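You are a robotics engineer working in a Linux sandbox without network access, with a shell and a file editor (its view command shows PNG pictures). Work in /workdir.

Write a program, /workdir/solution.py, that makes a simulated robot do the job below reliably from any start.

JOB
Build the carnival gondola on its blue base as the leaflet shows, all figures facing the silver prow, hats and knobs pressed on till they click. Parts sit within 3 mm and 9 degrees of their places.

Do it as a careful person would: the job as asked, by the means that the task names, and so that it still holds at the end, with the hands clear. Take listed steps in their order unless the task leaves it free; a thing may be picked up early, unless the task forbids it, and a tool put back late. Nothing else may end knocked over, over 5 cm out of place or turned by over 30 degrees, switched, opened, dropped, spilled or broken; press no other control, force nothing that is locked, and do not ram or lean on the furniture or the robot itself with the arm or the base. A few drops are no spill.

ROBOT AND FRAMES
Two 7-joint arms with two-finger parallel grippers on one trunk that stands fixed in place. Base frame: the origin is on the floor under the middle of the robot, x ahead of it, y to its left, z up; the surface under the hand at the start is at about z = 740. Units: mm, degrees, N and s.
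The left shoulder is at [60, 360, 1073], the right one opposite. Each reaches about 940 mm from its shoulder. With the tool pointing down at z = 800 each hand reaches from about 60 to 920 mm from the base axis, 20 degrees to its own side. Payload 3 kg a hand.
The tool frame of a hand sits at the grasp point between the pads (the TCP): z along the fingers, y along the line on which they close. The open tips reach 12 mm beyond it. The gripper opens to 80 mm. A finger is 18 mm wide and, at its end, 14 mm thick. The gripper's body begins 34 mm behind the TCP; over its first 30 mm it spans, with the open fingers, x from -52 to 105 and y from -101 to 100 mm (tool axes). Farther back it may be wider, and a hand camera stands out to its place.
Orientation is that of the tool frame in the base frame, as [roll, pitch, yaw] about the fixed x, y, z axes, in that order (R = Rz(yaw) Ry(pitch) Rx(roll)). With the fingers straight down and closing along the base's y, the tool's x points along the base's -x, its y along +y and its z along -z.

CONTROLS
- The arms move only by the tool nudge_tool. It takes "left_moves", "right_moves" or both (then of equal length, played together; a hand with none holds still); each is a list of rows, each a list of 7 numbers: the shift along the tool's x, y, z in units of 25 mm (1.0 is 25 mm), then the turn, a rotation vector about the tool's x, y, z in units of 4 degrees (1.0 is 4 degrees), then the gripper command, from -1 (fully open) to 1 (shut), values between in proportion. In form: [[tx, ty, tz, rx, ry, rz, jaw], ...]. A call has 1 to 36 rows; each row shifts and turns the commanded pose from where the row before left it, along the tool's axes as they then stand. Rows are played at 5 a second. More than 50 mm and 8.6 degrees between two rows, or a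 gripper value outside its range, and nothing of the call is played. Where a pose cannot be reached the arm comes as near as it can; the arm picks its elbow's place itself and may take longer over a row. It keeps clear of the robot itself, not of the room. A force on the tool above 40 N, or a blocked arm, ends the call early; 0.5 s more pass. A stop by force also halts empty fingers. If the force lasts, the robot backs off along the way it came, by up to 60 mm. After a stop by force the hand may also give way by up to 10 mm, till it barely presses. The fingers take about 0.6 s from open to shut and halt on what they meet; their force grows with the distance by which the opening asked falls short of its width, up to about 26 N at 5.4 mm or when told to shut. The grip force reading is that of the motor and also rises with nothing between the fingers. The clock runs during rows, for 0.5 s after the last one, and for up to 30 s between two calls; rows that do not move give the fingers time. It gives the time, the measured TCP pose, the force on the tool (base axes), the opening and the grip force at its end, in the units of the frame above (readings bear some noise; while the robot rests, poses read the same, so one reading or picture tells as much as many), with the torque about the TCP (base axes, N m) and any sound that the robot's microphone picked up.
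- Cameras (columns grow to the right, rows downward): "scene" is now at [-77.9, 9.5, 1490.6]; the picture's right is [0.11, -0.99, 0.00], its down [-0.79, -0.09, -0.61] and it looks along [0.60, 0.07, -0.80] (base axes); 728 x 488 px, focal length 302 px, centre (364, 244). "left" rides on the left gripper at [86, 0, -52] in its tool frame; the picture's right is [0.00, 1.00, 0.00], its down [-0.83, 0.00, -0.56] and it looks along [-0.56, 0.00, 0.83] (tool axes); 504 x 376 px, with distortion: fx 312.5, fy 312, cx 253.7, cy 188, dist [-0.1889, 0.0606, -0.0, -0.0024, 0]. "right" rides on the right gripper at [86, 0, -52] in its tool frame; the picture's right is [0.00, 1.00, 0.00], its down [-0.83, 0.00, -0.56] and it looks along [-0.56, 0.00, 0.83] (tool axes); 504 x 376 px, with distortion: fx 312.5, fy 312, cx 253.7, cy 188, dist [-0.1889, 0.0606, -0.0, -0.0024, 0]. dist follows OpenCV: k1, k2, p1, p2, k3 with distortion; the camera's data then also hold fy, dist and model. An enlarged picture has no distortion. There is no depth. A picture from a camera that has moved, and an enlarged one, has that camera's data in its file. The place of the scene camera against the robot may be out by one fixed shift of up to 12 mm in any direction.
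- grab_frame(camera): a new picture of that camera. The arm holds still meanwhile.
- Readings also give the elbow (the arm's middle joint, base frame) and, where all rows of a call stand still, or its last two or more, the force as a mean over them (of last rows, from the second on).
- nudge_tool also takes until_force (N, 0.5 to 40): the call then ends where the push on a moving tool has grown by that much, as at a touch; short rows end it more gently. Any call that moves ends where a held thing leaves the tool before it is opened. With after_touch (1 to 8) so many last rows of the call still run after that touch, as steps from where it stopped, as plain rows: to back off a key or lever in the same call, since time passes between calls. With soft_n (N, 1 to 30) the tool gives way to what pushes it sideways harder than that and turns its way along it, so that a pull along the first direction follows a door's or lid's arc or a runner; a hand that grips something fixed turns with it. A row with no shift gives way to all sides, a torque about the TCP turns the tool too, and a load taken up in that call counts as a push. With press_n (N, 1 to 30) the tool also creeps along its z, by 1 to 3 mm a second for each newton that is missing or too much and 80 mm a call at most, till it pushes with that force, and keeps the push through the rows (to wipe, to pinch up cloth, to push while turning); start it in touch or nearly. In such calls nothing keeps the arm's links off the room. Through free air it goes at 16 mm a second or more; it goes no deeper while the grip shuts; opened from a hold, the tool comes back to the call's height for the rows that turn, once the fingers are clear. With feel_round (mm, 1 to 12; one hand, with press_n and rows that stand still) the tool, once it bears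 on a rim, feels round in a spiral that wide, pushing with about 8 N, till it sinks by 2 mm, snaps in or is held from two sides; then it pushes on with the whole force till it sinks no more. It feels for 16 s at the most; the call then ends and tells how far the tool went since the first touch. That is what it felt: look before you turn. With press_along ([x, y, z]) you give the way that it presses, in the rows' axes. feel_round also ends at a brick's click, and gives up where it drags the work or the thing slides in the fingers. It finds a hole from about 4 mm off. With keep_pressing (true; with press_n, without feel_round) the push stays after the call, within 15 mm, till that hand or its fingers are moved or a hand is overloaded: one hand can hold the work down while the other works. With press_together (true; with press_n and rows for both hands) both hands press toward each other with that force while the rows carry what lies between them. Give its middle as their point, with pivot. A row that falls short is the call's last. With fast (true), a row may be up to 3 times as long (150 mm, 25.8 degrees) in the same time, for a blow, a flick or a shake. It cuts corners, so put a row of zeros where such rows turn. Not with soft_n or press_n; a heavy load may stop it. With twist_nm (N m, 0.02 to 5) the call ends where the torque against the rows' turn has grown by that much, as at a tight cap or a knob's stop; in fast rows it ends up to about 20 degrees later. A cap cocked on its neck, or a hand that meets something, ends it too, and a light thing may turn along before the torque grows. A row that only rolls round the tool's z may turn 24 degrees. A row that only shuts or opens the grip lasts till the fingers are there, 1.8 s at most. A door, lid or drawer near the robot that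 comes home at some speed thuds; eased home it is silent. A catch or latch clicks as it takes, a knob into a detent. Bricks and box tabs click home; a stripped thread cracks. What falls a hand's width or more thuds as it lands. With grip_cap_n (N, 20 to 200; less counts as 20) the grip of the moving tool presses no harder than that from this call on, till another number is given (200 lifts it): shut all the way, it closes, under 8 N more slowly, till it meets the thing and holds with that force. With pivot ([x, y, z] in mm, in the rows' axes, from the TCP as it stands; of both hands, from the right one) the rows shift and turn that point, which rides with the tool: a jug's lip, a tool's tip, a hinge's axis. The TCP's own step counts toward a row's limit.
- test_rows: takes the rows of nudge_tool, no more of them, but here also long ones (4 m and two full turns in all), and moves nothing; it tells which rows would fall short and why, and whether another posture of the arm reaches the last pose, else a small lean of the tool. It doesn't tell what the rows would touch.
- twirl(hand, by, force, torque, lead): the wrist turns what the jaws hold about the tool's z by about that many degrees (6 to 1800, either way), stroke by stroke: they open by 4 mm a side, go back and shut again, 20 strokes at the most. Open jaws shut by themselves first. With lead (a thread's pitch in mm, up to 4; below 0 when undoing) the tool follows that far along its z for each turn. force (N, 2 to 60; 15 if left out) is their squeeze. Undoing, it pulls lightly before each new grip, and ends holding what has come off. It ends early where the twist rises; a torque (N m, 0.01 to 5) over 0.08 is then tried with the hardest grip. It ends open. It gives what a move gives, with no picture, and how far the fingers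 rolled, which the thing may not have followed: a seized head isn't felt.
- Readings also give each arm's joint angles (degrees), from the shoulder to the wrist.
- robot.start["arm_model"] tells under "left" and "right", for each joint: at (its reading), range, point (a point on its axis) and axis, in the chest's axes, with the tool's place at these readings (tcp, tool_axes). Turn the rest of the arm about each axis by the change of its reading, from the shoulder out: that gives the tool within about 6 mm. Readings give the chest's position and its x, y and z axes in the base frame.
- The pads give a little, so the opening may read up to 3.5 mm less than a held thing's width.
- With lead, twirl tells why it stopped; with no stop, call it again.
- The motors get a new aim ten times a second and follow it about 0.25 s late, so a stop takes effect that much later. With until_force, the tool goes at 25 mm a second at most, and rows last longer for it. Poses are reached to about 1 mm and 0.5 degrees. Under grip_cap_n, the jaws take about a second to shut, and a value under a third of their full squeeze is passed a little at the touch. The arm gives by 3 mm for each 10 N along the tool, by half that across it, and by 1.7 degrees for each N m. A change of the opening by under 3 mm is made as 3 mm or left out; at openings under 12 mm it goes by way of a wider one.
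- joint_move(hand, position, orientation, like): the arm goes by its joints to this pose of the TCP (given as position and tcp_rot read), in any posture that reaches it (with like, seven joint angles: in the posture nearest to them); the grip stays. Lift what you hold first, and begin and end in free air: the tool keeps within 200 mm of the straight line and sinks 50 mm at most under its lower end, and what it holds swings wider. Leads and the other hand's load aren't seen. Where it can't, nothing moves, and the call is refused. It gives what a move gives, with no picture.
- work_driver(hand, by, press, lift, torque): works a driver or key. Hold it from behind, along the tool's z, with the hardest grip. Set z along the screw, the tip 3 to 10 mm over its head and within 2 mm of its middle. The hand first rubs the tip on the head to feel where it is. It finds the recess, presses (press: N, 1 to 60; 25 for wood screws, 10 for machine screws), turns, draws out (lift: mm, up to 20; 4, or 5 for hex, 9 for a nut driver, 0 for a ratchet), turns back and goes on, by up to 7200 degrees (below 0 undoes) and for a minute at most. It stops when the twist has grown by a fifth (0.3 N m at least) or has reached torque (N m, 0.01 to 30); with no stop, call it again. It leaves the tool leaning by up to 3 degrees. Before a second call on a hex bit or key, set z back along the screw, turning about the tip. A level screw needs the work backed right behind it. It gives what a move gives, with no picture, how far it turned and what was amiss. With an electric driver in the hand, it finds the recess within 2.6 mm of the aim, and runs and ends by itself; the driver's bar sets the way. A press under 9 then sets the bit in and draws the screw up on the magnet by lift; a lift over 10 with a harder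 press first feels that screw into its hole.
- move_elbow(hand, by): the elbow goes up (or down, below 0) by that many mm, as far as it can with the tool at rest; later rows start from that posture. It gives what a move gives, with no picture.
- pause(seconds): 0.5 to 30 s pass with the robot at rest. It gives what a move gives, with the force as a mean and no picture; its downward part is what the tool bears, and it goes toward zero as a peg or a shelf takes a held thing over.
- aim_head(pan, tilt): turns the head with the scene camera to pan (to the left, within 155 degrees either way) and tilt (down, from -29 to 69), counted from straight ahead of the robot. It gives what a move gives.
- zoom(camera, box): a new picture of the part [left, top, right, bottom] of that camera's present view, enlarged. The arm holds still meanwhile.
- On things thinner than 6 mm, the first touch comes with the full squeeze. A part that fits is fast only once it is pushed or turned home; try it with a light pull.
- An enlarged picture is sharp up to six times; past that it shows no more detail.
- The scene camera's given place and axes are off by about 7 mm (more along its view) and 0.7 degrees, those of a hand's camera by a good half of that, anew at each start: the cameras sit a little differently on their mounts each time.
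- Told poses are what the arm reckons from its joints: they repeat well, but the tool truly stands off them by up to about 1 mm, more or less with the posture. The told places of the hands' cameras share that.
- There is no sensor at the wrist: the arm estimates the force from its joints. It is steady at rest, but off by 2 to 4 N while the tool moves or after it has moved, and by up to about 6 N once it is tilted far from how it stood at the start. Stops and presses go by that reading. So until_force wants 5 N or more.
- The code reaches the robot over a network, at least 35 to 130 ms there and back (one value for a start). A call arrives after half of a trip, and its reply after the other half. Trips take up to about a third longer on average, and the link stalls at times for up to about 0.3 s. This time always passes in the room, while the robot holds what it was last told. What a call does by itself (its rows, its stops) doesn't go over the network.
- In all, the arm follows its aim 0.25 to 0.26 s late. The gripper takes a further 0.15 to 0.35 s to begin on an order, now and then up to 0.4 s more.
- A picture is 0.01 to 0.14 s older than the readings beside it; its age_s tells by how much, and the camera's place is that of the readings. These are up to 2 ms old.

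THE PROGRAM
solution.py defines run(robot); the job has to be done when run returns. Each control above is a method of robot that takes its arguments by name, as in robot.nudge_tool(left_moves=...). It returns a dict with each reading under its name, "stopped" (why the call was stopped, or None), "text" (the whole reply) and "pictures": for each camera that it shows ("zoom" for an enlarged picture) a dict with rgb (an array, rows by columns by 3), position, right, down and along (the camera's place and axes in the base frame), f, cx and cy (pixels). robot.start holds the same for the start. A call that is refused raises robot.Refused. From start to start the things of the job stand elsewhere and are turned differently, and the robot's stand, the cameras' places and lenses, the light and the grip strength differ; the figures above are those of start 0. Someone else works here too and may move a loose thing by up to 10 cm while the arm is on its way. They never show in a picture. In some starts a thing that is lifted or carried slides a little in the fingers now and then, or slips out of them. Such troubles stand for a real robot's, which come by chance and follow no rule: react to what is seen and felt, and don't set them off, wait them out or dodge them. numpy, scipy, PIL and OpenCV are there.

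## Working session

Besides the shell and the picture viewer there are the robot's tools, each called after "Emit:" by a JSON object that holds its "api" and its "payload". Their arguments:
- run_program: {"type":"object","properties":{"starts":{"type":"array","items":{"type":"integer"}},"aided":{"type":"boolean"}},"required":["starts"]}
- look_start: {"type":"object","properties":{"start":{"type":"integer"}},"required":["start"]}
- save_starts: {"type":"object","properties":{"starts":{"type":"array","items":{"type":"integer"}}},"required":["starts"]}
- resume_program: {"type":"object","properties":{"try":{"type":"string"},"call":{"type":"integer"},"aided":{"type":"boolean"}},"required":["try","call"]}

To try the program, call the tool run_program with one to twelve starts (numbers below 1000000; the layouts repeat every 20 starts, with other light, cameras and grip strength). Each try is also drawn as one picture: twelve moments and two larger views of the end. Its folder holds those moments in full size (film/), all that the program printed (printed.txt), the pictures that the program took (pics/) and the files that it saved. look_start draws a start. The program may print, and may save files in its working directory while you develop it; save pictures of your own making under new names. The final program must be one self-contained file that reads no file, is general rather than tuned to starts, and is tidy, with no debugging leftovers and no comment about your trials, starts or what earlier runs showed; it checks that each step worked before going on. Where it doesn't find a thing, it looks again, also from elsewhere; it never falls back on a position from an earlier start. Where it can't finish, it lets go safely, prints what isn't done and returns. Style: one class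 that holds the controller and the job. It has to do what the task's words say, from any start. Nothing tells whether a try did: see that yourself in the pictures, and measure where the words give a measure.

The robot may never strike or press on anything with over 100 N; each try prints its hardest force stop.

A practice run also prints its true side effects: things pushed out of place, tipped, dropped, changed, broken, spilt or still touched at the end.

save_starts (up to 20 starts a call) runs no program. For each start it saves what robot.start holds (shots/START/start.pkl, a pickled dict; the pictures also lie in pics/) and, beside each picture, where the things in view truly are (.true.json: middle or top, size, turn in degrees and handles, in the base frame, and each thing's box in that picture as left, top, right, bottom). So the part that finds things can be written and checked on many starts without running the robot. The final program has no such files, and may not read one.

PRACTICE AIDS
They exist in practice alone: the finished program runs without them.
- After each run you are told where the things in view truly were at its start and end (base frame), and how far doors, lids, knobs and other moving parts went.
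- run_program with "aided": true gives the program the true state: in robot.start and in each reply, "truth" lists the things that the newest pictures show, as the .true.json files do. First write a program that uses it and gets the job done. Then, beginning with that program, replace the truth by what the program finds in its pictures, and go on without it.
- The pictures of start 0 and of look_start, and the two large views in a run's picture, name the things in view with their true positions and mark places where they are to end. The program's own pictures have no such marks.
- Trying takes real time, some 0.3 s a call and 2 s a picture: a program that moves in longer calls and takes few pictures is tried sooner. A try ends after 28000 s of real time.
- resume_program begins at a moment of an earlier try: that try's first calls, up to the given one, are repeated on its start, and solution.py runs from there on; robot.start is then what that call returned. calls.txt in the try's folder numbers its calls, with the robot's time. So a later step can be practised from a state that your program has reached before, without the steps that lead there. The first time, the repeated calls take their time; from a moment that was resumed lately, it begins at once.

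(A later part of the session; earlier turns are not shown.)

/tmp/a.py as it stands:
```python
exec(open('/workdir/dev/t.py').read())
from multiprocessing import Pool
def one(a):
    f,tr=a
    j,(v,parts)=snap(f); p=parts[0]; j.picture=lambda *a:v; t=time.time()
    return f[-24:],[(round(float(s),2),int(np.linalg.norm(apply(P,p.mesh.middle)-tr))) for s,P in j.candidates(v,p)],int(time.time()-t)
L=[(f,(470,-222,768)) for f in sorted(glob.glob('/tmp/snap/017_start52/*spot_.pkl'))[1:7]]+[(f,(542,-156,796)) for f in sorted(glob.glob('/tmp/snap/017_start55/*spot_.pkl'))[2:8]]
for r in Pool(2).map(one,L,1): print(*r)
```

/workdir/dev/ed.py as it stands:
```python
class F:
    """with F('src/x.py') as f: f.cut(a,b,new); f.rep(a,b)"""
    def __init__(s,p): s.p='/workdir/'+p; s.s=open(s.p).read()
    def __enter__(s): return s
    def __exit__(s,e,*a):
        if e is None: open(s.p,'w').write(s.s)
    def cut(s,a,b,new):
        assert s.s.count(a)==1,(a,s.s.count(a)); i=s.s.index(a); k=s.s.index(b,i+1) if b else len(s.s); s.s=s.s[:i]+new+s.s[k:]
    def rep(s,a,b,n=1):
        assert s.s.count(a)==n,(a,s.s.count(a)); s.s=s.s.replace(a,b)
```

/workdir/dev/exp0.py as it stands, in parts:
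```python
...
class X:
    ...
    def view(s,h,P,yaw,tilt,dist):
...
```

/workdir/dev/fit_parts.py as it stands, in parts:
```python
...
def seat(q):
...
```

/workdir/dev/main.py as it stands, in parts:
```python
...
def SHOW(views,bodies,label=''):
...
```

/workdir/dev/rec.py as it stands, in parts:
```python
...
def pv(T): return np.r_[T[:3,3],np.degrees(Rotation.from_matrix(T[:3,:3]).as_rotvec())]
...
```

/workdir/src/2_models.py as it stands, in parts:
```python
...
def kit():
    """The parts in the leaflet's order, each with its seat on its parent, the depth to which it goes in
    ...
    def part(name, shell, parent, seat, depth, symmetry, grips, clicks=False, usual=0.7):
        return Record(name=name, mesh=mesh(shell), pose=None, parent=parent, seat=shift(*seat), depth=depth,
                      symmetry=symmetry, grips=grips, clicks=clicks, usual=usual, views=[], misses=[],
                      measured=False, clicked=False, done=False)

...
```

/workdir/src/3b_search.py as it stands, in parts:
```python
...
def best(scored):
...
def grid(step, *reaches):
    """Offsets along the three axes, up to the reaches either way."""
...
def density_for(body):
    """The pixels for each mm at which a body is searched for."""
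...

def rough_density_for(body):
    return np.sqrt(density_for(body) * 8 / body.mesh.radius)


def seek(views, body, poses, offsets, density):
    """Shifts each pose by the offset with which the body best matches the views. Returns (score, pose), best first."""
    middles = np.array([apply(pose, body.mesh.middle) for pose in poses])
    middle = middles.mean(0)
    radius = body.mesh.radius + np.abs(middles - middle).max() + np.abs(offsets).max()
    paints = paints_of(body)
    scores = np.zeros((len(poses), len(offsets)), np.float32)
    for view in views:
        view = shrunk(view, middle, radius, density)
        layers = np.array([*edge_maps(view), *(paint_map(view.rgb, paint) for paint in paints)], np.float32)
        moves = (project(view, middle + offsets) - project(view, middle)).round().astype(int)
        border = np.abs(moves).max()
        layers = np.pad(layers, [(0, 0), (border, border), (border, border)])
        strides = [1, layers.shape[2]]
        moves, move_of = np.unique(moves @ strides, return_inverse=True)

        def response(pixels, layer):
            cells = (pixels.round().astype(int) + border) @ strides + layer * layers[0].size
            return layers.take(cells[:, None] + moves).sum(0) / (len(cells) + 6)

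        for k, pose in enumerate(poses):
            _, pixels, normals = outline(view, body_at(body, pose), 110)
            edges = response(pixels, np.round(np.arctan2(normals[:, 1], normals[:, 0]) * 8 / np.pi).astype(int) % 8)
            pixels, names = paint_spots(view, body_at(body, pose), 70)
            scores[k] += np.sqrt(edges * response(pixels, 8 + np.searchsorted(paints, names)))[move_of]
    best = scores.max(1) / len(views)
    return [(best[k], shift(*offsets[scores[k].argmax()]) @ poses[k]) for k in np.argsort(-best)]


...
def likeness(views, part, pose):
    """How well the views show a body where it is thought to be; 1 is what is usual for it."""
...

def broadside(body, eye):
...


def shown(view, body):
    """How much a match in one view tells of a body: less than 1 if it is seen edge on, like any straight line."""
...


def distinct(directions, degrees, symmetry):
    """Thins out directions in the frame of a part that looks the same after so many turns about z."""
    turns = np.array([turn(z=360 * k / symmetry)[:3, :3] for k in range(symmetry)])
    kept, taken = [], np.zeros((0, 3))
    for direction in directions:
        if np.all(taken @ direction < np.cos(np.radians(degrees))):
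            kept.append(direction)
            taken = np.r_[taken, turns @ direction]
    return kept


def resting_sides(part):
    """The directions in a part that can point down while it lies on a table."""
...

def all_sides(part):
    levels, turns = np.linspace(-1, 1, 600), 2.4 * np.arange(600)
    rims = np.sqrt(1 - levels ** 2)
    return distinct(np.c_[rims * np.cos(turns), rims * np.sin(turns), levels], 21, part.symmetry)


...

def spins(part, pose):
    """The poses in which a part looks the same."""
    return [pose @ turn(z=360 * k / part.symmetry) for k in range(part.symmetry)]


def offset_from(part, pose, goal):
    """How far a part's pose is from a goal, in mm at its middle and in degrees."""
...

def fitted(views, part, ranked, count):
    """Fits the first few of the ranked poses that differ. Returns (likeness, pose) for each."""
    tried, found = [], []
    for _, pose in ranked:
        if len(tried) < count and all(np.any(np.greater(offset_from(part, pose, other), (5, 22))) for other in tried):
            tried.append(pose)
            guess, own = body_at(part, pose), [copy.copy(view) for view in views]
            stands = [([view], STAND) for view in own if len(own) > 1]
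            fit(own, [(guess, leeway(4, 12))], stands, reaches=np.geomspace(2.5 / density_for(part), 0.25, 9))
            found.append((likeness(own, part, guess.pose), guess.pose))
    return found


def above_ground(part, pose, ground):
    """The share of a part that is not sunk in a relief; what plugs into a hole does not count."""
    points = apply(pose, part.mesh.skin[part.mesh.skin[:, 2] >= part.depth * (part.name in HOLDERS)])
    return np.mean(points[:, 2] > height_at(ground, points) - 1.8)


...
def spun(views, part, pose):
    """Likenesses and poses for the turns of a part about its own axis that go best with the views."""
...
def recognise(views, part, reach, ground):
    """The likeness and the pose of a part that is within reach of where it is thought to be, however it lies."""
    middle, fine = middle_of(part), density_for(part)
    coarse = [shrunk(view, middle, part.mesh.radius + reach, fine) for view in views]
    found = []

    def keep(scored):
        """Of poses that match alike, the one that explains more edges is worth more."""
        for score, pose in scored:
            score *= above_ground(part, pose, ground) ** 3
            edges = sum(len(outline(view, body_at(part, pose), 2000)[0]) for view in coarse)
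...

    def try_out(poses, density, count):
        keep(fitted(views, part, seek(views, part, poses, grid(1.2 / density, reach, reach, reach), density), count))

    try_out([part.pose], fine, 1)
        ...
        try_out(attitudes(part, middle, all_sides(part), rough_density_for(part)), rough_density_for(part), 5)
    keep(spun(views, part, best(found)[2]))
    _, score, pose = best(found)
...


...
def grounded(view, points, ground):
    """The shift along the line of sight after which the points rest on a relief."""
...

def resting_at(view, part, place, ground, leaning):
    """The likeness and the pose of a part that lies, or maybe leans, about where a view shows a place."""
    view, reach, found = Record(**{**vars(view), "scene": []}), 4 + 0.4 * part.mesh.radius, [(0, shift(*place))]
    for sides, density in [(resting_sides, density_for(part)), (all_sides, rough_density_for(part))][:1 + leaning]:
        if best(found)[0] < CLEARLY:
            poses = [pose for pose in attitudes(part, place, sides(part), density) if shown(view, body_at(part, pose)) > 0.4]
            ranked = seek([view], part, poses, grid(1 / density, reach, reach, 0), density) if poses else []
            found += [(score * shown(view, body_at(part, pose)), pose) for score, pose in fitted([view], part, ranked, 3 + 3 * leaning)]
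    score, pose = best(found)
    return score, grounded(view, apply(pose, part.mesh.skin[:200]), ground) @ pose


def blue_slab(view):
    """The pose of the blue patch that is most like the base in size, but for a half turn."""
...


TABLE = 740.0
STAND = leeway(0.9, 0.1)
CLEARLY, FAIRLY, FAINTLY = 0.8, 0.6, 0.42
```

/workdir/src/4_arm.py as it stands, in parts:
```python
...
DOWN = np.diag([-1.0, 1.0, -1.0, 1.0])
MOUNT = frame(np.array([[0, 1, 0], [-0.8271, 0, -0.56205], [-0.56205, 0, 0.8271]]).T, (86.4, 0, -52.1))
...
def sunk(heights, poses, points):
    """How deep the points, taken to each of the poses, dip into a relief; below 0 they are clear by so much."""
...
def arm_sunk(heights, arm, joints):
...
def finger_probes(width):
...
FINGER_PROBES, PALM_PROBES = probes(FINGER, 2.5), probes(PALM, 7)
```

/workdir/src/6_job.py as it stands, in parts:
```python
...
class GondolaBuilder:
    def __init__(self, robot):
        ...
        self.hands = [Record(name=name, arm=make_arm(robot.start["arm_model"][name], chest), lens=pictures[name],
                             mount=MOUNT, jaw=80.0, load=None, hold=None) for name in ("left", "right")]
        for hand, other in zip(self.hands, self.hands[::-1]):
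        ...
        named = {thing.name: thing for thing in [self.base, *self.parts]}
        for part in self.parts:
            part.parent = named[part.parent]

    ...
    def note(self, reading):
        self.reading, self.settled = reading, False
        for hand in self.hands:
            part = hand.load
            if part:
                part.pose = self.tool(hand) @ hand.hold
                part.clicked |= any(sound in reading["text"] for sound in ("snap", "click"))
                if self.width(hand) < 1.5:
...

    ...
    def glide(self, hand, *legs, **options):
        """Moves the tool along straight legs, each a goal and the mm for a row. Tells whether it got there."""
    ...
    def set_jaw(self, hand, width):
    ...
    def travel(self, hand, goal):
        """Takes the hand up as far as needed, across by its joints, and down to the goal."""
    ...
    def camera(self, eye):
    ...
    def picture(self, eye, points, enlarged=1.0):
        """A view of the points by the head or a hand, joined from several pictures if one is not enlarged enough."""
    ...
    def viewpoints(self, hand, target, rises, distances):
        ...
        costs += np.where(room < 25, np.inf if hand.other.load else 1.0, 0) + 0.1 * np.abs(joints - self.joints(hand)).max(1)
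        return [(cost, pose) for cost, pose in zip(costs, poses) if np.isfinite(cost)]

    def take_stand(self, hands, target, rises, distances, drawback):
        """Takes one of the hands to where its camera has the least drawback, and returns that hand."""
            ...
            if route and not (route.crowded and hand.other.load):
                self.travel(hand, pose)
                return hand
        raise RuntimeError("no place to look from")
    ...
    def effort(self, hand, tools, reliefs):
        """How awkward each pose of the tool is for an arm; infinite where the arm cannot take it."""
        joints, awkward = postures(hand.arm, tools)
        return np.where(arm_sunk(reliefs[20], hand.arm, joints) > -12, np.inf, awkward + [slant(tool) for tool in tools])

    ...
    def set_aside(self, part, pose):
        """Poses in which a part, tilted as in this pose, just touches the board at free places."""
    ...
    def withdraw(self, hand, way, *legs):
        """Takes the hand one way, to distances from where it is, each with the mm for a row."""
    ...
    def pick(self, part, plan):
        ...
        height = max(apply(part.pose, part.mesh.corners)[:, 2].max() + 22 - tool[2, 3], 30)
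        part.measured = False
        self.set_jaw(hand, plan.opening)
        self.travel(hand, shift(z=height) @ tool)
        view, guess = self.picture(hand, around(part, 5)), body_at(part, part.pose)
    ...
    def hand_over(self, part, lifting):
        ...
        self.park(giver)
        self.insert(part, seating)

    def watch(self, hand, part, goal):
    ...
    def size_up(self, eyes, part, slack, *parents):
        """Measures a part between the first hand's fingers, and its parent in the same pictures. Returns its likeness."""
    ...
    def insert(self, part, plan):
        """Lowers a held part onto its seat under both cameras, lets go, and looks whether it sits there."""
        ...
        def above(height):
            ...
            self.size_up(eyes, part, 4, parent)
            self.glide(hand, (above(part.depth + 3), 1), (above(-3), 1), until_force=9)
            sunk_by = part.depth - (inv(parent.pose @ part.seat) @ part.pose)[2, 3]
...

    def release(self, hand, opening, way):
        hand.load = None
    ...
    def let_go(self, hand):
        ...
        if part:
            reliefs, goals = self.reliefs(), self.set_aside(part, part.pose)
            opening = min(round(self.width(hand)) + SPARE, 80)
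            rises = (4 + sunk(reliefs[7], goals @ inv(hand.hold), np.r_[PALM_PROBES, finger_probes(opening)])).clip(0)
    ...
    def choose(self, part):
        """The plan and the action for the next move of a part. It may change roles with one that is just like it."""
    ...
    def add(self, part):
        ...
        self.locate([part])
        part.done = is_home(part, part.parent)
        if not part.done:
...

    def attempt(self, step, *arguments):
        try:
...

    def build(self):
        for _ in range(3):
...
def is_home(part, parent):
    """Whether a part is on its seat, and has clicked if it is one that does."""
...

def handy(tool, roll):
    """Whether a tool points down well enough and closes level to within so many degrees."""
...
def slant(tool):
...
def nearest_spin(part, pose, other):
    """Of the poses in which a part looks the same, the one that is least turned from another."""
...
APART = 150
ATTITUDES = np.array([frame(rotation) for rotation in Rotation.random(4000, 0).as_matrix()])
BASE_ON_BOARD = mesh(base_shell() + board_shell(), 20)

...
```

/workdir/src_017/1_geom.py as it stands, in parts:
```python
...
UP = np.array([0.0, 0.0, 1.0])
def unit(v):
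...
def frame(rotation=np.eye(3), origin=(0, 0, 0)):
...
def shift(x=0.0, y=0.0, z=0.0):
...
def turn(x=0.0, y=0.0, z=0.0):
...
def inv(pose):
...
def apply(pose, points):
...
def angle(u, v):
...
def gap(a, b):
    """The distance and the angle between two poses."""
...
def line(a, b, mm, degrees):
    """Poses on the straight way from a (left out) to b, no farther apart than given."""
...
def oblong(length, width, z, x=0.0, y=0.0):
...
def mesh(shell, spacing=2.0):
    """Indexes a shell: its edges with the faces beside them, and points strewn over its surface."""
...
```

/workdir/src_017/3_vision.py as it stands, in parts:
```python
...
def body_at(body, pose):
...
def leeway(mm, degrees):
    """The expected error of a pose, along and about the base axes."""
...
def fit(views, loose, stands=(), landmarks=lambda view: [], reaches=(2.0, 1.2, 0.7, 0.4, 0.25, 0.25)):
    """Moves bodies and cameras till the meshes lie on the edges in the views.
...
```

View /tmp/m.png

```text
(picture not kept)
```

```bash
cd /workdir && export OMP_NUM_THREADS=1 OPENBLAS_NUM_THREADS=1 && cat > /tmp/e.py <<'E'
exec(open('/workdir/dev/ed.py').read())
with F('src/3b_search.py') as f:
    f.cut('def broadside(','def distinct(','''def broadside(body, eye):
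    """How large a body looks to an eye: 1 from its broadest side, little for a plate edge on."""
    spread = np.cov(body.mesh.skin[:200].T)
    sight = unit(apply(inv(body.pose), eye) - body.mesh.middle)
    return np.sqrt(np.linalg.eigvalsh(spread)[0] * sight @ np.linalg.solve(spread, sight))


def shown(view, body):
    """How much a match in one view tells of a body: less than 1 if it is seen edge on, like any straight line."""
    return min(1.0, broadside(body, view.camera[:3, 3]) / 0.45) ** 2


''')
E
python /tmp/e.py; python - <<'E'
exec(open('/workdir/dev/t.py').read())
for p in kit():
    s=np.sqrt(np.linalg.eigvalsh(np.cov(p.mesh.skin[:200].T))); print(p.name,round(p.mesh.radius),s[0]/s[1:],end='; ')
E
sed -i 's/for v in views)>.4\]/for v in views)>.8]/' dev/ev_any.py; echo; ONLY="comb,oar,red pole" python dev/ev_any.py 1 old new "new,d0=1.2"
```

```text
hull 152 [0.78 0.15]; curl 29 [0.27 0.09]; comb 41 [0.24 0.08]; seat 31 [0.7  0.47]; lantern 24 [0.93 0.28]; gondolier 27 [0.97 0.38]; lady 27 [0.95 0.37]; gentleman 27 [0.97 0.38]; straw hat 14 [0.57 0.54]; black hat 18 [0.55 0.52]; oar 54 [0.41 0.05]; red pole 55 [0.96 0.11]; blue pole 55 [0.96 0.11]; first knob 11 [0.99 0.82]; second knob 11 [0.99 0.82]; 
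comb        [0.   1.68 0.5  5.83 0.8  6.36]
oar         [0.9  1.89 0.9  5.94 0.8  6.56]
red pole    [ 0.33  0.5   0.89 10.39  1.   11.69]
```

```bash
cd /workdir && export OMP_NUM_THREADS=1 OPENBLAS_NUM_THREADS=1 && time ONLY="comb,oar" python dev/ev_any.py 2 old "new,d0=1.0" "new,d0=1.0,N=2000"
```

```text
comb        [ 0.    5.11  0.7  18.87  0.6  11.97]
oar         [ 0.4   5.22  0.8  18.56  0.7  11.17]
real	5m57.024s
user	11m34.441s
sys	0m6.916s
```

```bash
cd /workdir && export OMP_NUM_THREADS=1 OPENBLAS_NUM_THREADS=1 && cat > /tmp/e.py <<'E'
exec(open('/workdir/dev/ed.py').read())
with F('src/3b_search.py') as f:
    f.cut('def shown(','def distinct(','')
    f.cut('def rough_density_for(','def seek(','')
    f.cut('def all_sides(','def spins(','''def resting_poses(part, middle, side):
    """Poses about a middle with one side down, turned about the vertical in steps of a few pixels."""
    step = np.degrees(4.5 / (part.mesh.radius * density_for(part)))
    laid = frame(Rotation.align_vectors([-UP], [side])[0].as_matrix()) @ shift(*-part.mesh.middle)
    ways = np.arange(0, 360 / part.symmetry if abs(side[2]) > 0.999 else 360, step)
    return [shift(*middle) @ turn(z=way) @ laid for way in ways]


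''')
    f.cut('def fitted(','def above_ground(','''def differing(part, ranked, count, degrees):
    """The first few of the ranked poses that lie some way apart or are turned by so much from each other."""
    kept = []
    for _, pose in ranked:
        if len(kept) < count and all(np.any(np.greater(offset_from(part, pose, other), (5, degrees))) for other in kept):
            kept.append(pose)
    return kept


def fitted(views, part, ranked, count):
    """Fits the first few of the ranked poses that differ. Returns (likeness, pose) for each."""
    found = []
    for pose in differing(part, ranked, count, 22):
        guess, own = body_at(part, pose), [copy.copy(view) for view in views]
        stands = [([view], STAND) for view in own if len(own) > 1]
        fit(own, [(guess, leeway(4, 12))], stands, reaches=np.geomspace(2.5 / density_for(part), 0.25, 9))
        found.append((likeness(own, part, guess.pose), guess.pose))
    return found


def telling(views, part, pose):
    """Whether a match would mean something. Seen edge on, a part goes with any straight line."""
    return max(broadside(body_at(part, pose), view.camera[:3, 3]) for view in views) > 0.35


def seek_any_way(views, part, middle, reaches):
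    """Ranks poses of a part that may lean in any way: the best of many attitudes are varied in ever finer steps."""
    density, centre = density_for(part), shift(*part.mesh.middle)

    def ranking(poses, step, reach, finer):
        poses = [pose for pose in poses if telling(views, part, pose)]
        return seek(views, part, poses, grid(step / density, *np.minimum(reaches, reach / density)), finer * density)

    count = 600 + int(2 * part.mesh.radius ** 2 / part.symmetry)
    ranked = ranking(shift(*middle) @ ATTITUDES[:count] @ inv(centre), 1.15, np.inf, 1.15)
    for count, degrees, finer in ((40, 8, 1.3), (12, 4, 1.6)):
        turns = [centre @ turn(*vector) @ inv(centre) for vector in degrees * grid(1, 1, 1, 1)]
        poses = [pose @ more for pose in differing(part, ranked, count, 2 * degrees) for more in turns]
        ranked = ranking(poses, 1 / finer, 3.1 / finer, finer)
    return ranked


''')
    f.cut('    def try_out(','    keep(spun(','''    def try_out(poses, count):
        keep(fitted(views, part, seek(views, part, poses, grid(1.2 / fine, reach, reach, reach), fine), count))

    try_out([part.pose], 1)
    for side in resting_sides(part):
        try_out(resting_poses(part, middle, side), 2)
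        if best(found)[1] > CLEARLY + 0.1:
            break
    if best(found)[1] < CLEARLY:
        keep(fitted(views, part, seek_any_way(views, part, middle, [reach] * 3), 4))
''')
    f.cut('def resting_at(','def blue_slab(','''def resting_at(view, part, place, ground, leaning):
    """The likeness and the pose of a part that lies, or maybe leans, about where a view shows a place."""
    views, reaches = [Record(**{**vars(view), "scene": []})], (4 + 0.45 * part.mesh.radius) * (1 - UP)
    poses = [pose for side in resting_sides(part) for pose in resting_poses(part, place, side) if telling(views, part, pose)]
    found = fitted(views, part, seek(views, part, poses, grid(1 / density_for(part), *reaches), density_for(part)), 3)
    if leaning and best(found)[0] < CLEARLY:
        found += fitted(views, part, seek_any_way(views, part, place, reaches), 4)
    score, pose = best((score * telling(views, part, pose), pose) for score, pose in found)
    return score, grounded(view, apply(pose, part.mesh.skin[:200]), ground) @ pose


''')
    f.rep("TABLE = 740.0\n","TABLE = 740.0\nATTITUDES = np.array([frame(rotation) for rotation in Rotation.random(4000, 0).as_matrix()])\n")
with F('src/6_job.py') as f:
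    f.rep("ATTITUDES = np.array([frame(rotation) for rotation in Rotation.random(4000, 0).as_matrix()])\n","")
E
python /tmp/e.py; grep -n "attitudes(" src/*; python /tmp/a.py
```

```text
7_start52/0250_spot_.pkl [(0.13, 120), (0.62, 9), (0.26, 460), (0.26, 330), (0.25, 347), (0.25, 360), (0.16, 291), (0.15, 185)] 4
7_start52/0257_spot_.pkl [(0.23, 127), (0.43, 290), (0.35, 344), (0.31, 11), (0.31, 290), (0.23, 247), (0.31, 111), (0.24, 116)] 38
7_start52/0272_spot_.pkl [(0.37, 124), (0.41, 167), (0.26, 284), (0.3, 248), (0.51, 273), (0.29, 127), (0.23, 106), (0.19, 169), (0.22, 194)] 42
7_start52/0288_spot_.pkl [(0.24, 133), (0.5, 225), (0.34, 9), (0.42, 218), (0.26, 210), (0.45, 238), (0.22, 130), (0.17, 305), (0.19, 180)] 42
7_start52/0333_spot_.pkl [(0.12, 121), (0.33, 475), (0.61, 9), (0.26, 330), (0.27, 351), (0.22, 355), (0.16, 291), (0.16, 177)] 4
7_start52/0341_spot_.pkl [(0.0, 122), (0.31, 450), (0.18, 399), (0.2, 425), (0.12, 358), (0.3, 303), (0.0, 147)] 31
7_start55/0260_spot_.pkl [(0.15, 113), (0.29, 310), (0.23, 329), (0.26, 356), (0.2, 255), (0.23, 287), (0.16, 219)] 3
7_start55/0275_spot_.pkl [(0.37, 115), (0.29, 220), (0.33, 264), (0.47, 160), (0.42, 185), (0.33, 105), (0.86, 6), (0.22, 97), (0.19, 151), (0.3, 20)] 48
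7_start55/0293_spot_.pkl [(0.43, 119), (0.48, 299), (0.49, 299), (0.35, 191), (0.26, 349), (0.42, 299), (0.3, 38), (0.16, 109), (0.13, 213)] 42
7_start55/0312_spot_.pkl [(0.16, 119), (0.3, 413), (0.36, 356), (0.16, 216), (0.18, 311), (0.22, 313), (0.45, 10), (0.3, 30), (0.25, 118), (0.21, 215)] 52
7_start55/0340_spot_.pkl [(0.15, 114), (0.17, 237), (0.27, 288), (0.16, 268), (0.26, 235), (0.41, 287), (0.24, 220)] 34
7_start55/0367_spot_.pkl [(0.24, 123), (0.4, 119), (0.37, 176), (0.32, 85), (0.36, 100), (0.41, 324)] 26
```

```bash
cd /workdir && export OMP_NUM_THREADS=1 OPENBLAS_NUM_THREADS=1 && cat > /tmp/e.py <<'E'
exec(open('/workdir/dev/ed.py').read())
with F('src/6_job.py') as f:
    f.rep("mount=MOUNT, jaw=80.0, load=None, hold=None)","mount=MOUNT, jaw=80.0, load=None, hold=None, tried=[])")
    f.rep('''part.clicked |= any(sound in reading["text"] for sound in ("snap", "click"))''','part.clicked |= has_click(reading)')
    f.rep('''        return [(cost, pose) for cost, pose in zip(costs, poses) if np.isfinite(cost)]''',
          '''        return [(cost + repeats(hand, pose), pose) for cost, pose in zip(costs, poses) if np.isfinite(cost)]''')
    f.rep('''                self.travel(hand, pose)
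                return hand''','''                hand.tried.append(pose)
                self.travel(hand, pose)
                return hand''')
    f.rep('''        return np.where(arm_sunk(reliefs[20], hand.arm, joints) > -12, np.inf, awkward + [slant(tool) for tool in tools])''',
'''        awkward += [slant(tool) + repeats(hand, tool) for tool in tools]
        return np.where(arm_sunk(reliefs[20], hand.arm, joints) > -12, np.inf, awkward)''')
    f.rep('''        part.measured = False
        self.set_jaw(hand, plan.opening)''','''        part.measured = False
        hand.tried.append(tool)
        self.set_jaw(hand, plan.opening)''')
    f.rep("        self.insert(part, seating)\n","        self.insert(part, seating)\n")
    f.cut('''            self.glide(hand, (above(part.depth + 3), 1), (above(-3), 1), until_force=9)''','    def release(','''            self.glide(hand, (above(part.depth + 3), 1), (above(-0.5), 1), until_force=9)
            left = (inv(parent.pose @ part.seat) @ part.pose)[2, 3]
            print("   in", round(left, 2), pv(inv(above(0)) @ self.tool(hand)), self.reading[hand.name + "_wrist_force"])  #D
            if left < 1 + 0.35 * part.depth:
                break
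            self.glide(hand, (above(part.depth + 16), 3))
            parent.pose = part.parent.pose
        else:
            raise RuntimeError(f"the {part.name} does not go in")
        self.release(hand, plan.release, UP)
        part.pose = nearest_spin(part, parent.pose @ part.seat, part.pose)
        part.seated = self.size_up(eyes, part, 4, parent) > FAIRLY and is_seated(part, parent)
        print("   DONE" if part.seated else "   NOT DONE", part.name, "%.2f %.1f" % offset_from(part, part.pose, parent.pose @ part.seat), "t", self.reading["t"])  #D

    def press(self, part):
        """Presses on top of a part with a fingertip, harder each time, till it clicks."""
        top, reliefs = apply(part.pose, part.mesh.corners[:, 2].max() * UP), self.reliefs(part, part.parent)
        tools = [shift(*top) @ turn(z=way) @ DOWN @ shift(0, -5.5, -10.3) for way in range(0, 360, 15)]
        cramp = (8 + sunk(reliefs[7], tools, np.r_[PALM_PROBES, finger_probes(0)])).clip(0)
        options = [(-cost - sum(gap(hand.aim, tool)) / 100, hand, tool)
                   for hand in self.hands for cost, tool in zip(cramp + self.effort(hand, tools, reliefs), tools)]
        _, hand, tool = best(options)
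        part.measured = False
        self.travel(hand, shift(z=18) @ tool)
        self.set_jaw(hand, 0)
        self.glide(hand, (shift(z=5) @ tool, 3), (shift(z=-2) @ tool, 1), until_force=6)
        print("   touch", hand.name, pv(inv(tool) @ self.tool(hand)), self.reading[hand.name + "_wrist_force"])  #D
        for force in (12, 18, 24, 30, None):
            part.clicked = has_click(self.reading)
            if part.clicked or not force or gap(self.tool(hand), tool)[0] > 5:
                break
            self.note(self.robot.nudge_tool(**{hand.name + "_moves": [[0] * 6 + [1]] * 5}, press_n=force))
            print("   press", force, has_click(self.reading), pv(inv(tool) @ self.tool(hand)), self.reading[hand.name + "_wrist_force"])  #D
        hand.aim = self.tool(hand)
        self.withdraw(hand, UP, (4, 1), (28, 6))

''')
    f.cut('''            reliefs, goals = self.reliefs(), self.set_aside(part, part.pose)''','''            opening = min(round''','''            reliefs, goals = self.reliefs(), np.vstack([self.set_aside(part, pose) for pose in (part.pose, DOWN @ hand.hold)])
''')
    f.cut('''        part.done = is_home(part, part.parent)''','    def attempt(','''        part.seated = is_seated(part, part.parent)
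        if not part.seated:
            plan, action = self.choose(part)
            self.pick(part, plan)
            action(part, plan)
        if part.seated and part.clicks and not part.clicked:
            self.press(part)
        part.done = part.seated and (part.clicked or not part.clicks)

    def review(self):
        """Looks the gondola over from two sides. A part that is not to be seen on it no longer counts as done."""
        middle, views = apply(self.base.pose, 50 * UP), []
        for side in (-1, 1):
            sight = self.base.pose[:3, :3] @ [0.45 * side, -1, 1]
            hand = self.take_stand(self.hands, middle, (35, 45, 55), (340,), lambda eye: angle(eye - middle, sight) / 5)
            views.append(self.picture(hand, apply(self.base.pose, np.r_[oblong(320, 110, 0), oblong(320, 110, 115)]), 2.5))
        for part in reversed(self.parts):
            if part.done and not any(other.done for other in self.parts if other.parent is part):
                scores = [fitted([view], part, seek([view], part, [part.pose], grid(1, 4, 4, 1), density_for(part)), 1)[0][0]
                          for view in views]
                print("   review", part.name, np.array(scores))  #D
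                part.done, part.measured = max(scores) > FAIRLY, False
        SHOW(views, [part for part in self.parts if part.done] + [self.base])  #D

''')
    f.cut('''        for part in self.parts:
            for _ in range(7):''','def handy(','''        for _ in range(2):
            for part in self.parts:
                for hand in self.hands:
                    hand.tried = []
                for _ in range(8):
                    if part.parent.done and not part.done:
                        self.attempt(self.add, part)
            for hand in self.hands:
                self.attempt(self.let_go, hand)
        for hand in self.hands:
            self.attempt(self.park, hand)
        missing = [part.name for part in self.parts if not part.done]
        print("Not in place: " + ", ".join(missing) if missing else "The gondola is built.")


def has_click(reading):
    return any(sound in reading["text"] for sound in ("snap", "click"))


def is_seated(part, parent):
    """Whether a part is on its seat. Hats and knobs may sway a little with what they sit on."""
    mouth = shift(z=part.depth)
    found, wanted = part.pose @ mouth, nearest_spin(part, parent.pose @ part.seat, part.pose) @ mouth
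    sway, lean = (7, 9) if part.clicks else (2.7, 6)
    return np.linalg.norm((found - wanted)[:3, 3] / [sway, sway, 2.7]) < 1 and gap(found, wanted)[1] < lean


def repeats(hand, tool):
    """How often a hand has been in about this pose for the present part. A retry should differ."""
    return sum(np.all(np.less(gap(tool, earlier), (25, 20))) for earlier in hand.tried)


''')
    f.cut('''        for _ in range(2):
            for part in self.parts:
                for hand in self.hands:''','''        for hand in self.hands:
            self.attempt(self.park''','''            self.add_all()
            self.attempt(self.review)
            self.add_all()
''')
    f.rep('''    def build(self):''','''    def add_all(self):
        for part in self.parts:
            for _ in range(8):
                if part.parent.done and not part.done:
                    self.attempt(self.add, part)
            for hand in self.hands:
                hand.tried = []
                self.attempt(self.let_go, hand)

    def build(self):''')
with F('src/2_models.py') as f:
    f.rep("measured=False, clicked=False, done=False","measured=False, seated=False, clicked=False, done=False")
E
python /tmp/e.py; grep -n "is_home" src/*; sed -n '/def add_all/,/^def has_click/p' src/6_job.py; cat dev/cases.py; cat dev/sum.sh; ./build.sh dev/rec.py dev/cases.py dev/main.py
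```

```text
    def add_all(self):
        for part in self.parts:
            for _ in range(8):
                if part.parent.done and not part.done:
                    self.attempt(self.add, part)
            for hand in self.hands:
                hand.tried = []
                self.attempt(self.let_go, hand)

    def build(self):
        for _ in range(3):
            if not self.base.done:
                self.attempt(self.get_ready)
        if self.base.done:
            self.attempt(self.locate, self.parts)
            self.add_all()
            self.attempt(self.review)
            self.add_all()
        for hand in self.hands:
            self.attempt(self.park, hand)
        missing = [part.name for part in self.parts if not part.done]
        print("Not in place: " + ", ".join(missing) if missing else "The gondola is built.")


def has_click(reading):
CASES={}
#!/bin/sh
# dev/sum.sh RUNNO : one-line-per-event summary of the logs
cd /workdir/runs
for d in $1_start*; do echo "== $d"; python - $d/log.txt <<'P'
import sys,re
L=open(sys.argv[1]).read().split('\n'); o=[]; ins=0; cur=''
for l in L:
    s=l.strip()
    if s.startswith('PLAN'):
        ins=0; cur=re.split(' (direct|upright|haul|handover|clear)',s)[0][5:]
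        if 'direct' not in s: o.append('['+s[5:].split(' tilts')[0]+']')
    elif s.startswith('in '): ins+=1
    elif s.startswith('DONE'):
        w=s.split()
        if ins>1 or float(w[-4])>2.3 or float(w[-3])>3: o.append('%s x%d'%(s,ins))
    elif s.startswith('size_up'):
        m=[float(x) for x in re.search(r'moved \[(.*?)\]',s).group(1).split()]
        if float(s.split()[1])<.62 or max(map(abs,m[:3]))>2.5 or max(map(abs,m[3:5]))>3.2: o.append('su %s %s %s'%(cur,s.split()[1],[round(x,1) for x in m]))
    elif s.startswith(('Trouble','NOT DONE','END','REFUSED','no observer','Traceback')) or 'Error' in s: o.append(s[:170])
    elif s.startswith('#') and 'snap' not in s and 'as much as was asked' not in s: o.append(s[:170])
print(' | '.join(o))
P
done
2102 solution.py
```

Emit:
{"api": "run_program", "payload": {"starts": [46,52,55,40]}}

```text
start 46: the program ran to its end; ended at 1123 s after 758 calls; force stops 0; side effects: none; picture: runs/021_start46/film.png
truly, at the start (base frame, mm): gondola hull middle [396.0, -20.0, 773.0], turned -90.0 degrees; red seat middle [444.0, 381.0, 772.0], turned -106.0 degrees; pink lady figure middle [310.0, 5.0, 776.0], turned 9.0 degrees; purple gentleman figure middle [616.0, 248.0, 776.0], turned 65.0 degrees; striped gondolier figure middle [339.0, 230.0, 776.0], turned 103.0 degrees; silver prow comb middle [583.0, -269.0, 793.0], turned -90.0 degrees; gold stern curl middle [523.0, -260.0, 783.0], turned -90.0 degrees; wooden oar middle [463.0, -279.0, 797.0], turned -90.0 degrees; little lantern middle [672.0, -302.0, 764.0], turned -153.0 degrees; red striped pole middle [533.0, -365.0, 810.0], turned -90.0 degrees; blue striped pole middle [468.0, -365.0, 810.0], turned -90.0 degrees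; straw hat middle [705.0, 313.0, 745.0], turned -136.0 degrees; black hat middle [533.0, 329.0, 757.0], turned -90.0 degrees; gold knob middle [374.0, -289.0, 758.0], turned -11.0 degrees; gold knob middle [433.0, -362.0, 758.0], turned 169.0 degrees; folded teal t-shirt middle [613.0, -554.0, 771.0], turned -89.0 degrees
truly, at the end (base frame, mm): gondola hull middle [525.0, -20.0, 789.0], turned -90.0 degrees; red seat middle [525.0, 16.0, 796.0], turned -90.0 degrees; pink lady figure middle [526.0, 13.0, 812.0], turned -89.0 degrees; purple gentleman figure middle [525.0, -48.0, 800.0], turned -90.0 degrees; striped gondolier figure middle [525.0, 60.0, 823.0], turned -90.0 degrees; silver prow comb middle [526.0, -148.0, 827.0], turned -90.0 degrees; gold stern curl middle [525.0, 98.0, 817.0], turned -90.0 degrees; wooden oar middle [487.0, 93.0, 796.0], turned -90.0 degrees; little lantern middle [526.0, -105.0, 807.0], turned -90.0 degrees; red striped pole middle [580.0, 15.0, 809.0], turned -58.0 degrees; blue striped pole middle [580.0, -60.0, 809.0], turned -69.0 degrees; straw hat middle [525.0, 60.0, 847.0], turned -163.0 degrees; black hat middle [525.0, -51.0, 825.0], turned -91.0 degrees; gold knob middle [580.0, -60.0, 868.0], turned 49.0 degrees; gold knob middle [580.0, 15.0, 868.0], turned 2.0 degrees; red tape gun middle [487.0, -786.0, 769.0], turned 10.0 degrees

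start 52: the program ran to its end; ended at 1459 s after 993 calls; force stops 0; side effects: none; picture: runs/021_start52/film.png
truly, at the start (base frame, mm): gondola hull middle [383.0, -158.0, 773.0], turned 89.0 degrees; red seat middle [528.0, 265.0, 772.0], turned -8.0 degrees; pink lady figure middle [346.0, 136.0, 776.0], turned 94.0 degrees; purple gentleman figure middle [655.0, 358.0, 749.0], turned -93.0 degrees; striped gondolier figure middle [436.0, 262.0, 776.0], turned -42.0 degrees; silver prow comb middle [583.0, -269.0, 793.0], turned -90.0 degrees; gold stern curl middle [523.0, -260.0, 783.0], turned -90.0 degrees; wooden oar middle [463.0, -279.0, 797.0], turned -90.0 degrees; little lantern middle [655.0, -298.0, 764.0], turned 166.0 degrees; red striped pole middle [533.0, -365.0, 810.0], turned -90.0 degrees; blue striped pole middle [468.0, -365.0, 810.0], turned -90.0 degrees; straw hat middle [684.0, 297.0, 745.0], turned 162.0 degrees; black hat middle [533.0, 329.0, 757.0], turned -90.0 degrees; gold knob middle [536.0, -333.0, 758.0], turned 176.0 degrees; gold knob middle [426.0, -356.0, 758.0], turned -56.0 degrees; canal base middle [533.0, -20.0, 763.0], turned -90.0 degrees
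truly, at the end (base frame, mm): gondola hull middle [525.0, -19.0, 789.0], turned -90.0 degrees; red seat middle [526.0, 17.0, 796.0], turned -90.0 degrees; pink lady figure middle [526.0, 14.0, 812.0], turned -90.0 degrees; purple gentleman figure middle [525.0, -48.0, 800.0], turned -90.0 degrees; striped gondolier figure middle [526.0, 61.0, 823.0], turned -90.0 degrees; silver prow comb middle [526.0, -148.0, 827.0], turned -90.0 degrees; gold stern curl middle [526.0, 99.0, 817.0], turned -90.0 degrees; wooden oar middle [487.0, 93.0, 796.0], turned -90.0 degrees; little lantern middle [525.0, -104.0, 807.0], turned 180.0 degrees; red striped pole middle [580.0, 15.0, 809.0], turned -63.0 degrees; blue striped pole middle [580.0, -60.0, 809.0], turned -67.0 degrees; straw hat middle [526.0, 61.0, 848.0], turned 134.0 degrees; black hat middle [525.0, -51.0, 826.0], turned -91.0 degrees; gold knob middle [580.0, -60.0, 869.0], turned -73.0 degrees; gold knob middle [580.0, 15.0, 869.0], turned -85.0 degrees; red tape gun middle [487.0, -786.0, 769.0], turned 10.0 degrees

start 55: the program ran to its end; ended at 978 s after 692 calls; force stops 0; side effects: none; picture: runs/021_start55/film.png
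truly, at the start (base frame, mm): gondola hull middle [404.0, 42.0, 773.0], turned 93.0 degrees; red seat middle [634.0, 244.0, 768.0], turned -125.0 degrees; pink lady figure middle [480.0, 409.0, 765.0], turned 33.0 degrees; purple gentleman figure middle [310.0, 4.0, 776.0], turned -133.0 degrees; striped gondolier figure middle [327.0, 162.0, 776.0], turned -71.0 degrees; silver prow comb middle [583.0, -269.0, 793.0], turned -90.0 degrees; gold stern curl middle [523.0, -260.0, 783.0], turned -90.0 degrees; wooden oar middle [463.0, -279.0, 797.0], turned -90.0 degrees; little lantern middle [648.0, -308.0, 764.0], turned 161.0 degrees; red striped pole middle [533.0, -365.0, 810.0], turned -90.0 degrees; blue striped pole middle [468.0, -365.0, 810.0], turned -90.0 degrees; straw hat middle [434.0, 320.0, 756.0], turned 101.0 degrees; black hat middle [533.0, 329.0, 757.0], turned -90.0 degrees; gold knob middle [370.0, -320.0, 758.0], turned 13.0 degrees; gold knob middle [530.0, -307.0, 758.0], turned 35.0 degrees; canal base middle [533.0, -20.0, 763.0], turned -90.0 degrees
truly, at the end (base frame, mm): gondola hull middle [525.0, -20.0, 789.0], turned -90.0 degrees; red seat middle [526.0, 17.0, 796.0], turned -90.0 degrees; pink lady figure middle [526.0, 14.0, 812.0], turned -92.0 degrees; purple gentleman figure middle [525.0, -48.0, 800.0], turned -91.0 degrees; striped gondolier figure middle [525.0, 60.0, 823.0], turned -90.0 degrees; silver prow comb middle [525.0, -148.0, 827.0], turned -90.0 degrees; gold stern curl middle [525.0, 98.0, 817.0], turned -90.0 degrees; wooden oar middle [488.0, 93.0, 797.0], turned -90.0 degrees; little lantern middle [525.0, -105.0, 807.0], turned 179.0 degrees; red striped pole middle [580.0, 15.0, 809.0], turned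 -62.0 degrees; blue striped pole middle [581.0, -60.0, 809.0], turned -50.0 degrees; straw hat middle [525.0, 60.0, 847.0], turned 84.0 degrees; black hat middle [526.0, -52.0, 825.0], turned -92.0 degrees; gold knob middle [581.0, -60.0, 869.0], turned -84.0 degrees; gold knob middle [580.0, 15.0, 868.0], turned 65.0 degrees; red tape gun middle [487.0, -786.0, 769.0], turned 10.0 degrees

start 40: the program ran to its end; ended at 1335 s after 815 calls; force stops 0; side effects: none; picture: runs/021_start40/film.png
truly, at the start (base frame, mm): gondola hull middle [389.0, 73.0, 773.0], turned -81.0 degrees; red seat middle [553.0, 463.0, 766.0], turned 57.0 degrees; pink lady figure middle [377.0, 273.0, 776.0], turned -52.0 degrees; purple gentleman figure middle [634.0, 384.0, 765.0], turned 30.0 degrees; striped gondolier figure middle [490.0, 332.0, 776.0], turned 160.0 degrees; silver prow comb middle [583.0, -219.0, 793.0], turned -90.0 degrees; gold stern curl middle [523.0, -210.0, 783.0], turned -90.0 degrees; wooden oar middle [463.0, -229.0, 797.0], turned -90.0 degrees; little lantern middle [664.0, -273.0, 764.0], turned 150.0 degrees; red striped pole middle [533.0, -315.0, 810.0], turned -90.0 degrees; blue striped pole middle [468.0, -315.0, 810.0], turned -90.0 degrees; straw hat middle [626.0, 304.0, 752.0], turned 29.0 degrees; black hat middle [533.0, 379.0, 757.0], turned -90.0 degrees; gold knob middle [658.0, -308.0, 747.0], turned 66.0 degrees; gold knob middle [519.0, -263.0, 758.0], turned -109.0 degrees; canal base middle [533.0, 30.0, 763.0], turned -90.0 degrees
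truly, at the end (base frame, mm): gondola hull middle [525.0, 31.0, 789.0], turned -90.0 degrees; red seat middle [525.0, 67.0, 796.0], turned -90.0 degrees; pink lady figure middle [525.0, 64.0, 812.0], turned -90.0 degrees; purple gentleman figure middle [525.0, 2.0, 800.0], turned -90.0 degrees; striped gondolier figure middle [525.0, 111.0, 823.0], turned -90.0 degrees; silver prow comb middle [525.0, -98.0, 827.0], turned -90.0 degrees; gold stern curl middle [525.0, 149.0, 817.0], turned -90.0 degrees; wooden oar middle [487.0, 143.0, 797.0], turned -90.0 degrees; little lantern middle [525.0, -54.0, 807.0], turned -91.0 degrees; red striped pole middle [580.0, 65.0, 809.0], turned -54.0 degrees; blue striped pole middle [580.0, -10.0, 809.0], turned -42.0 degrees; straw hat middle [525.0, 111.0, 848.0], turned -43.0 degrees; black hat middle [525.0, -1.0, 826.0], turned -90.0 degrees; gold knob middle [580.0, -10.0, 868.0], turned 15.0 degrees; gold knob middle [580.0, 65.0, 868.0], turned 48.0 degrees; red tape gun middle [487.0, -736.0, 769.0], turned 10.0 degrees
```

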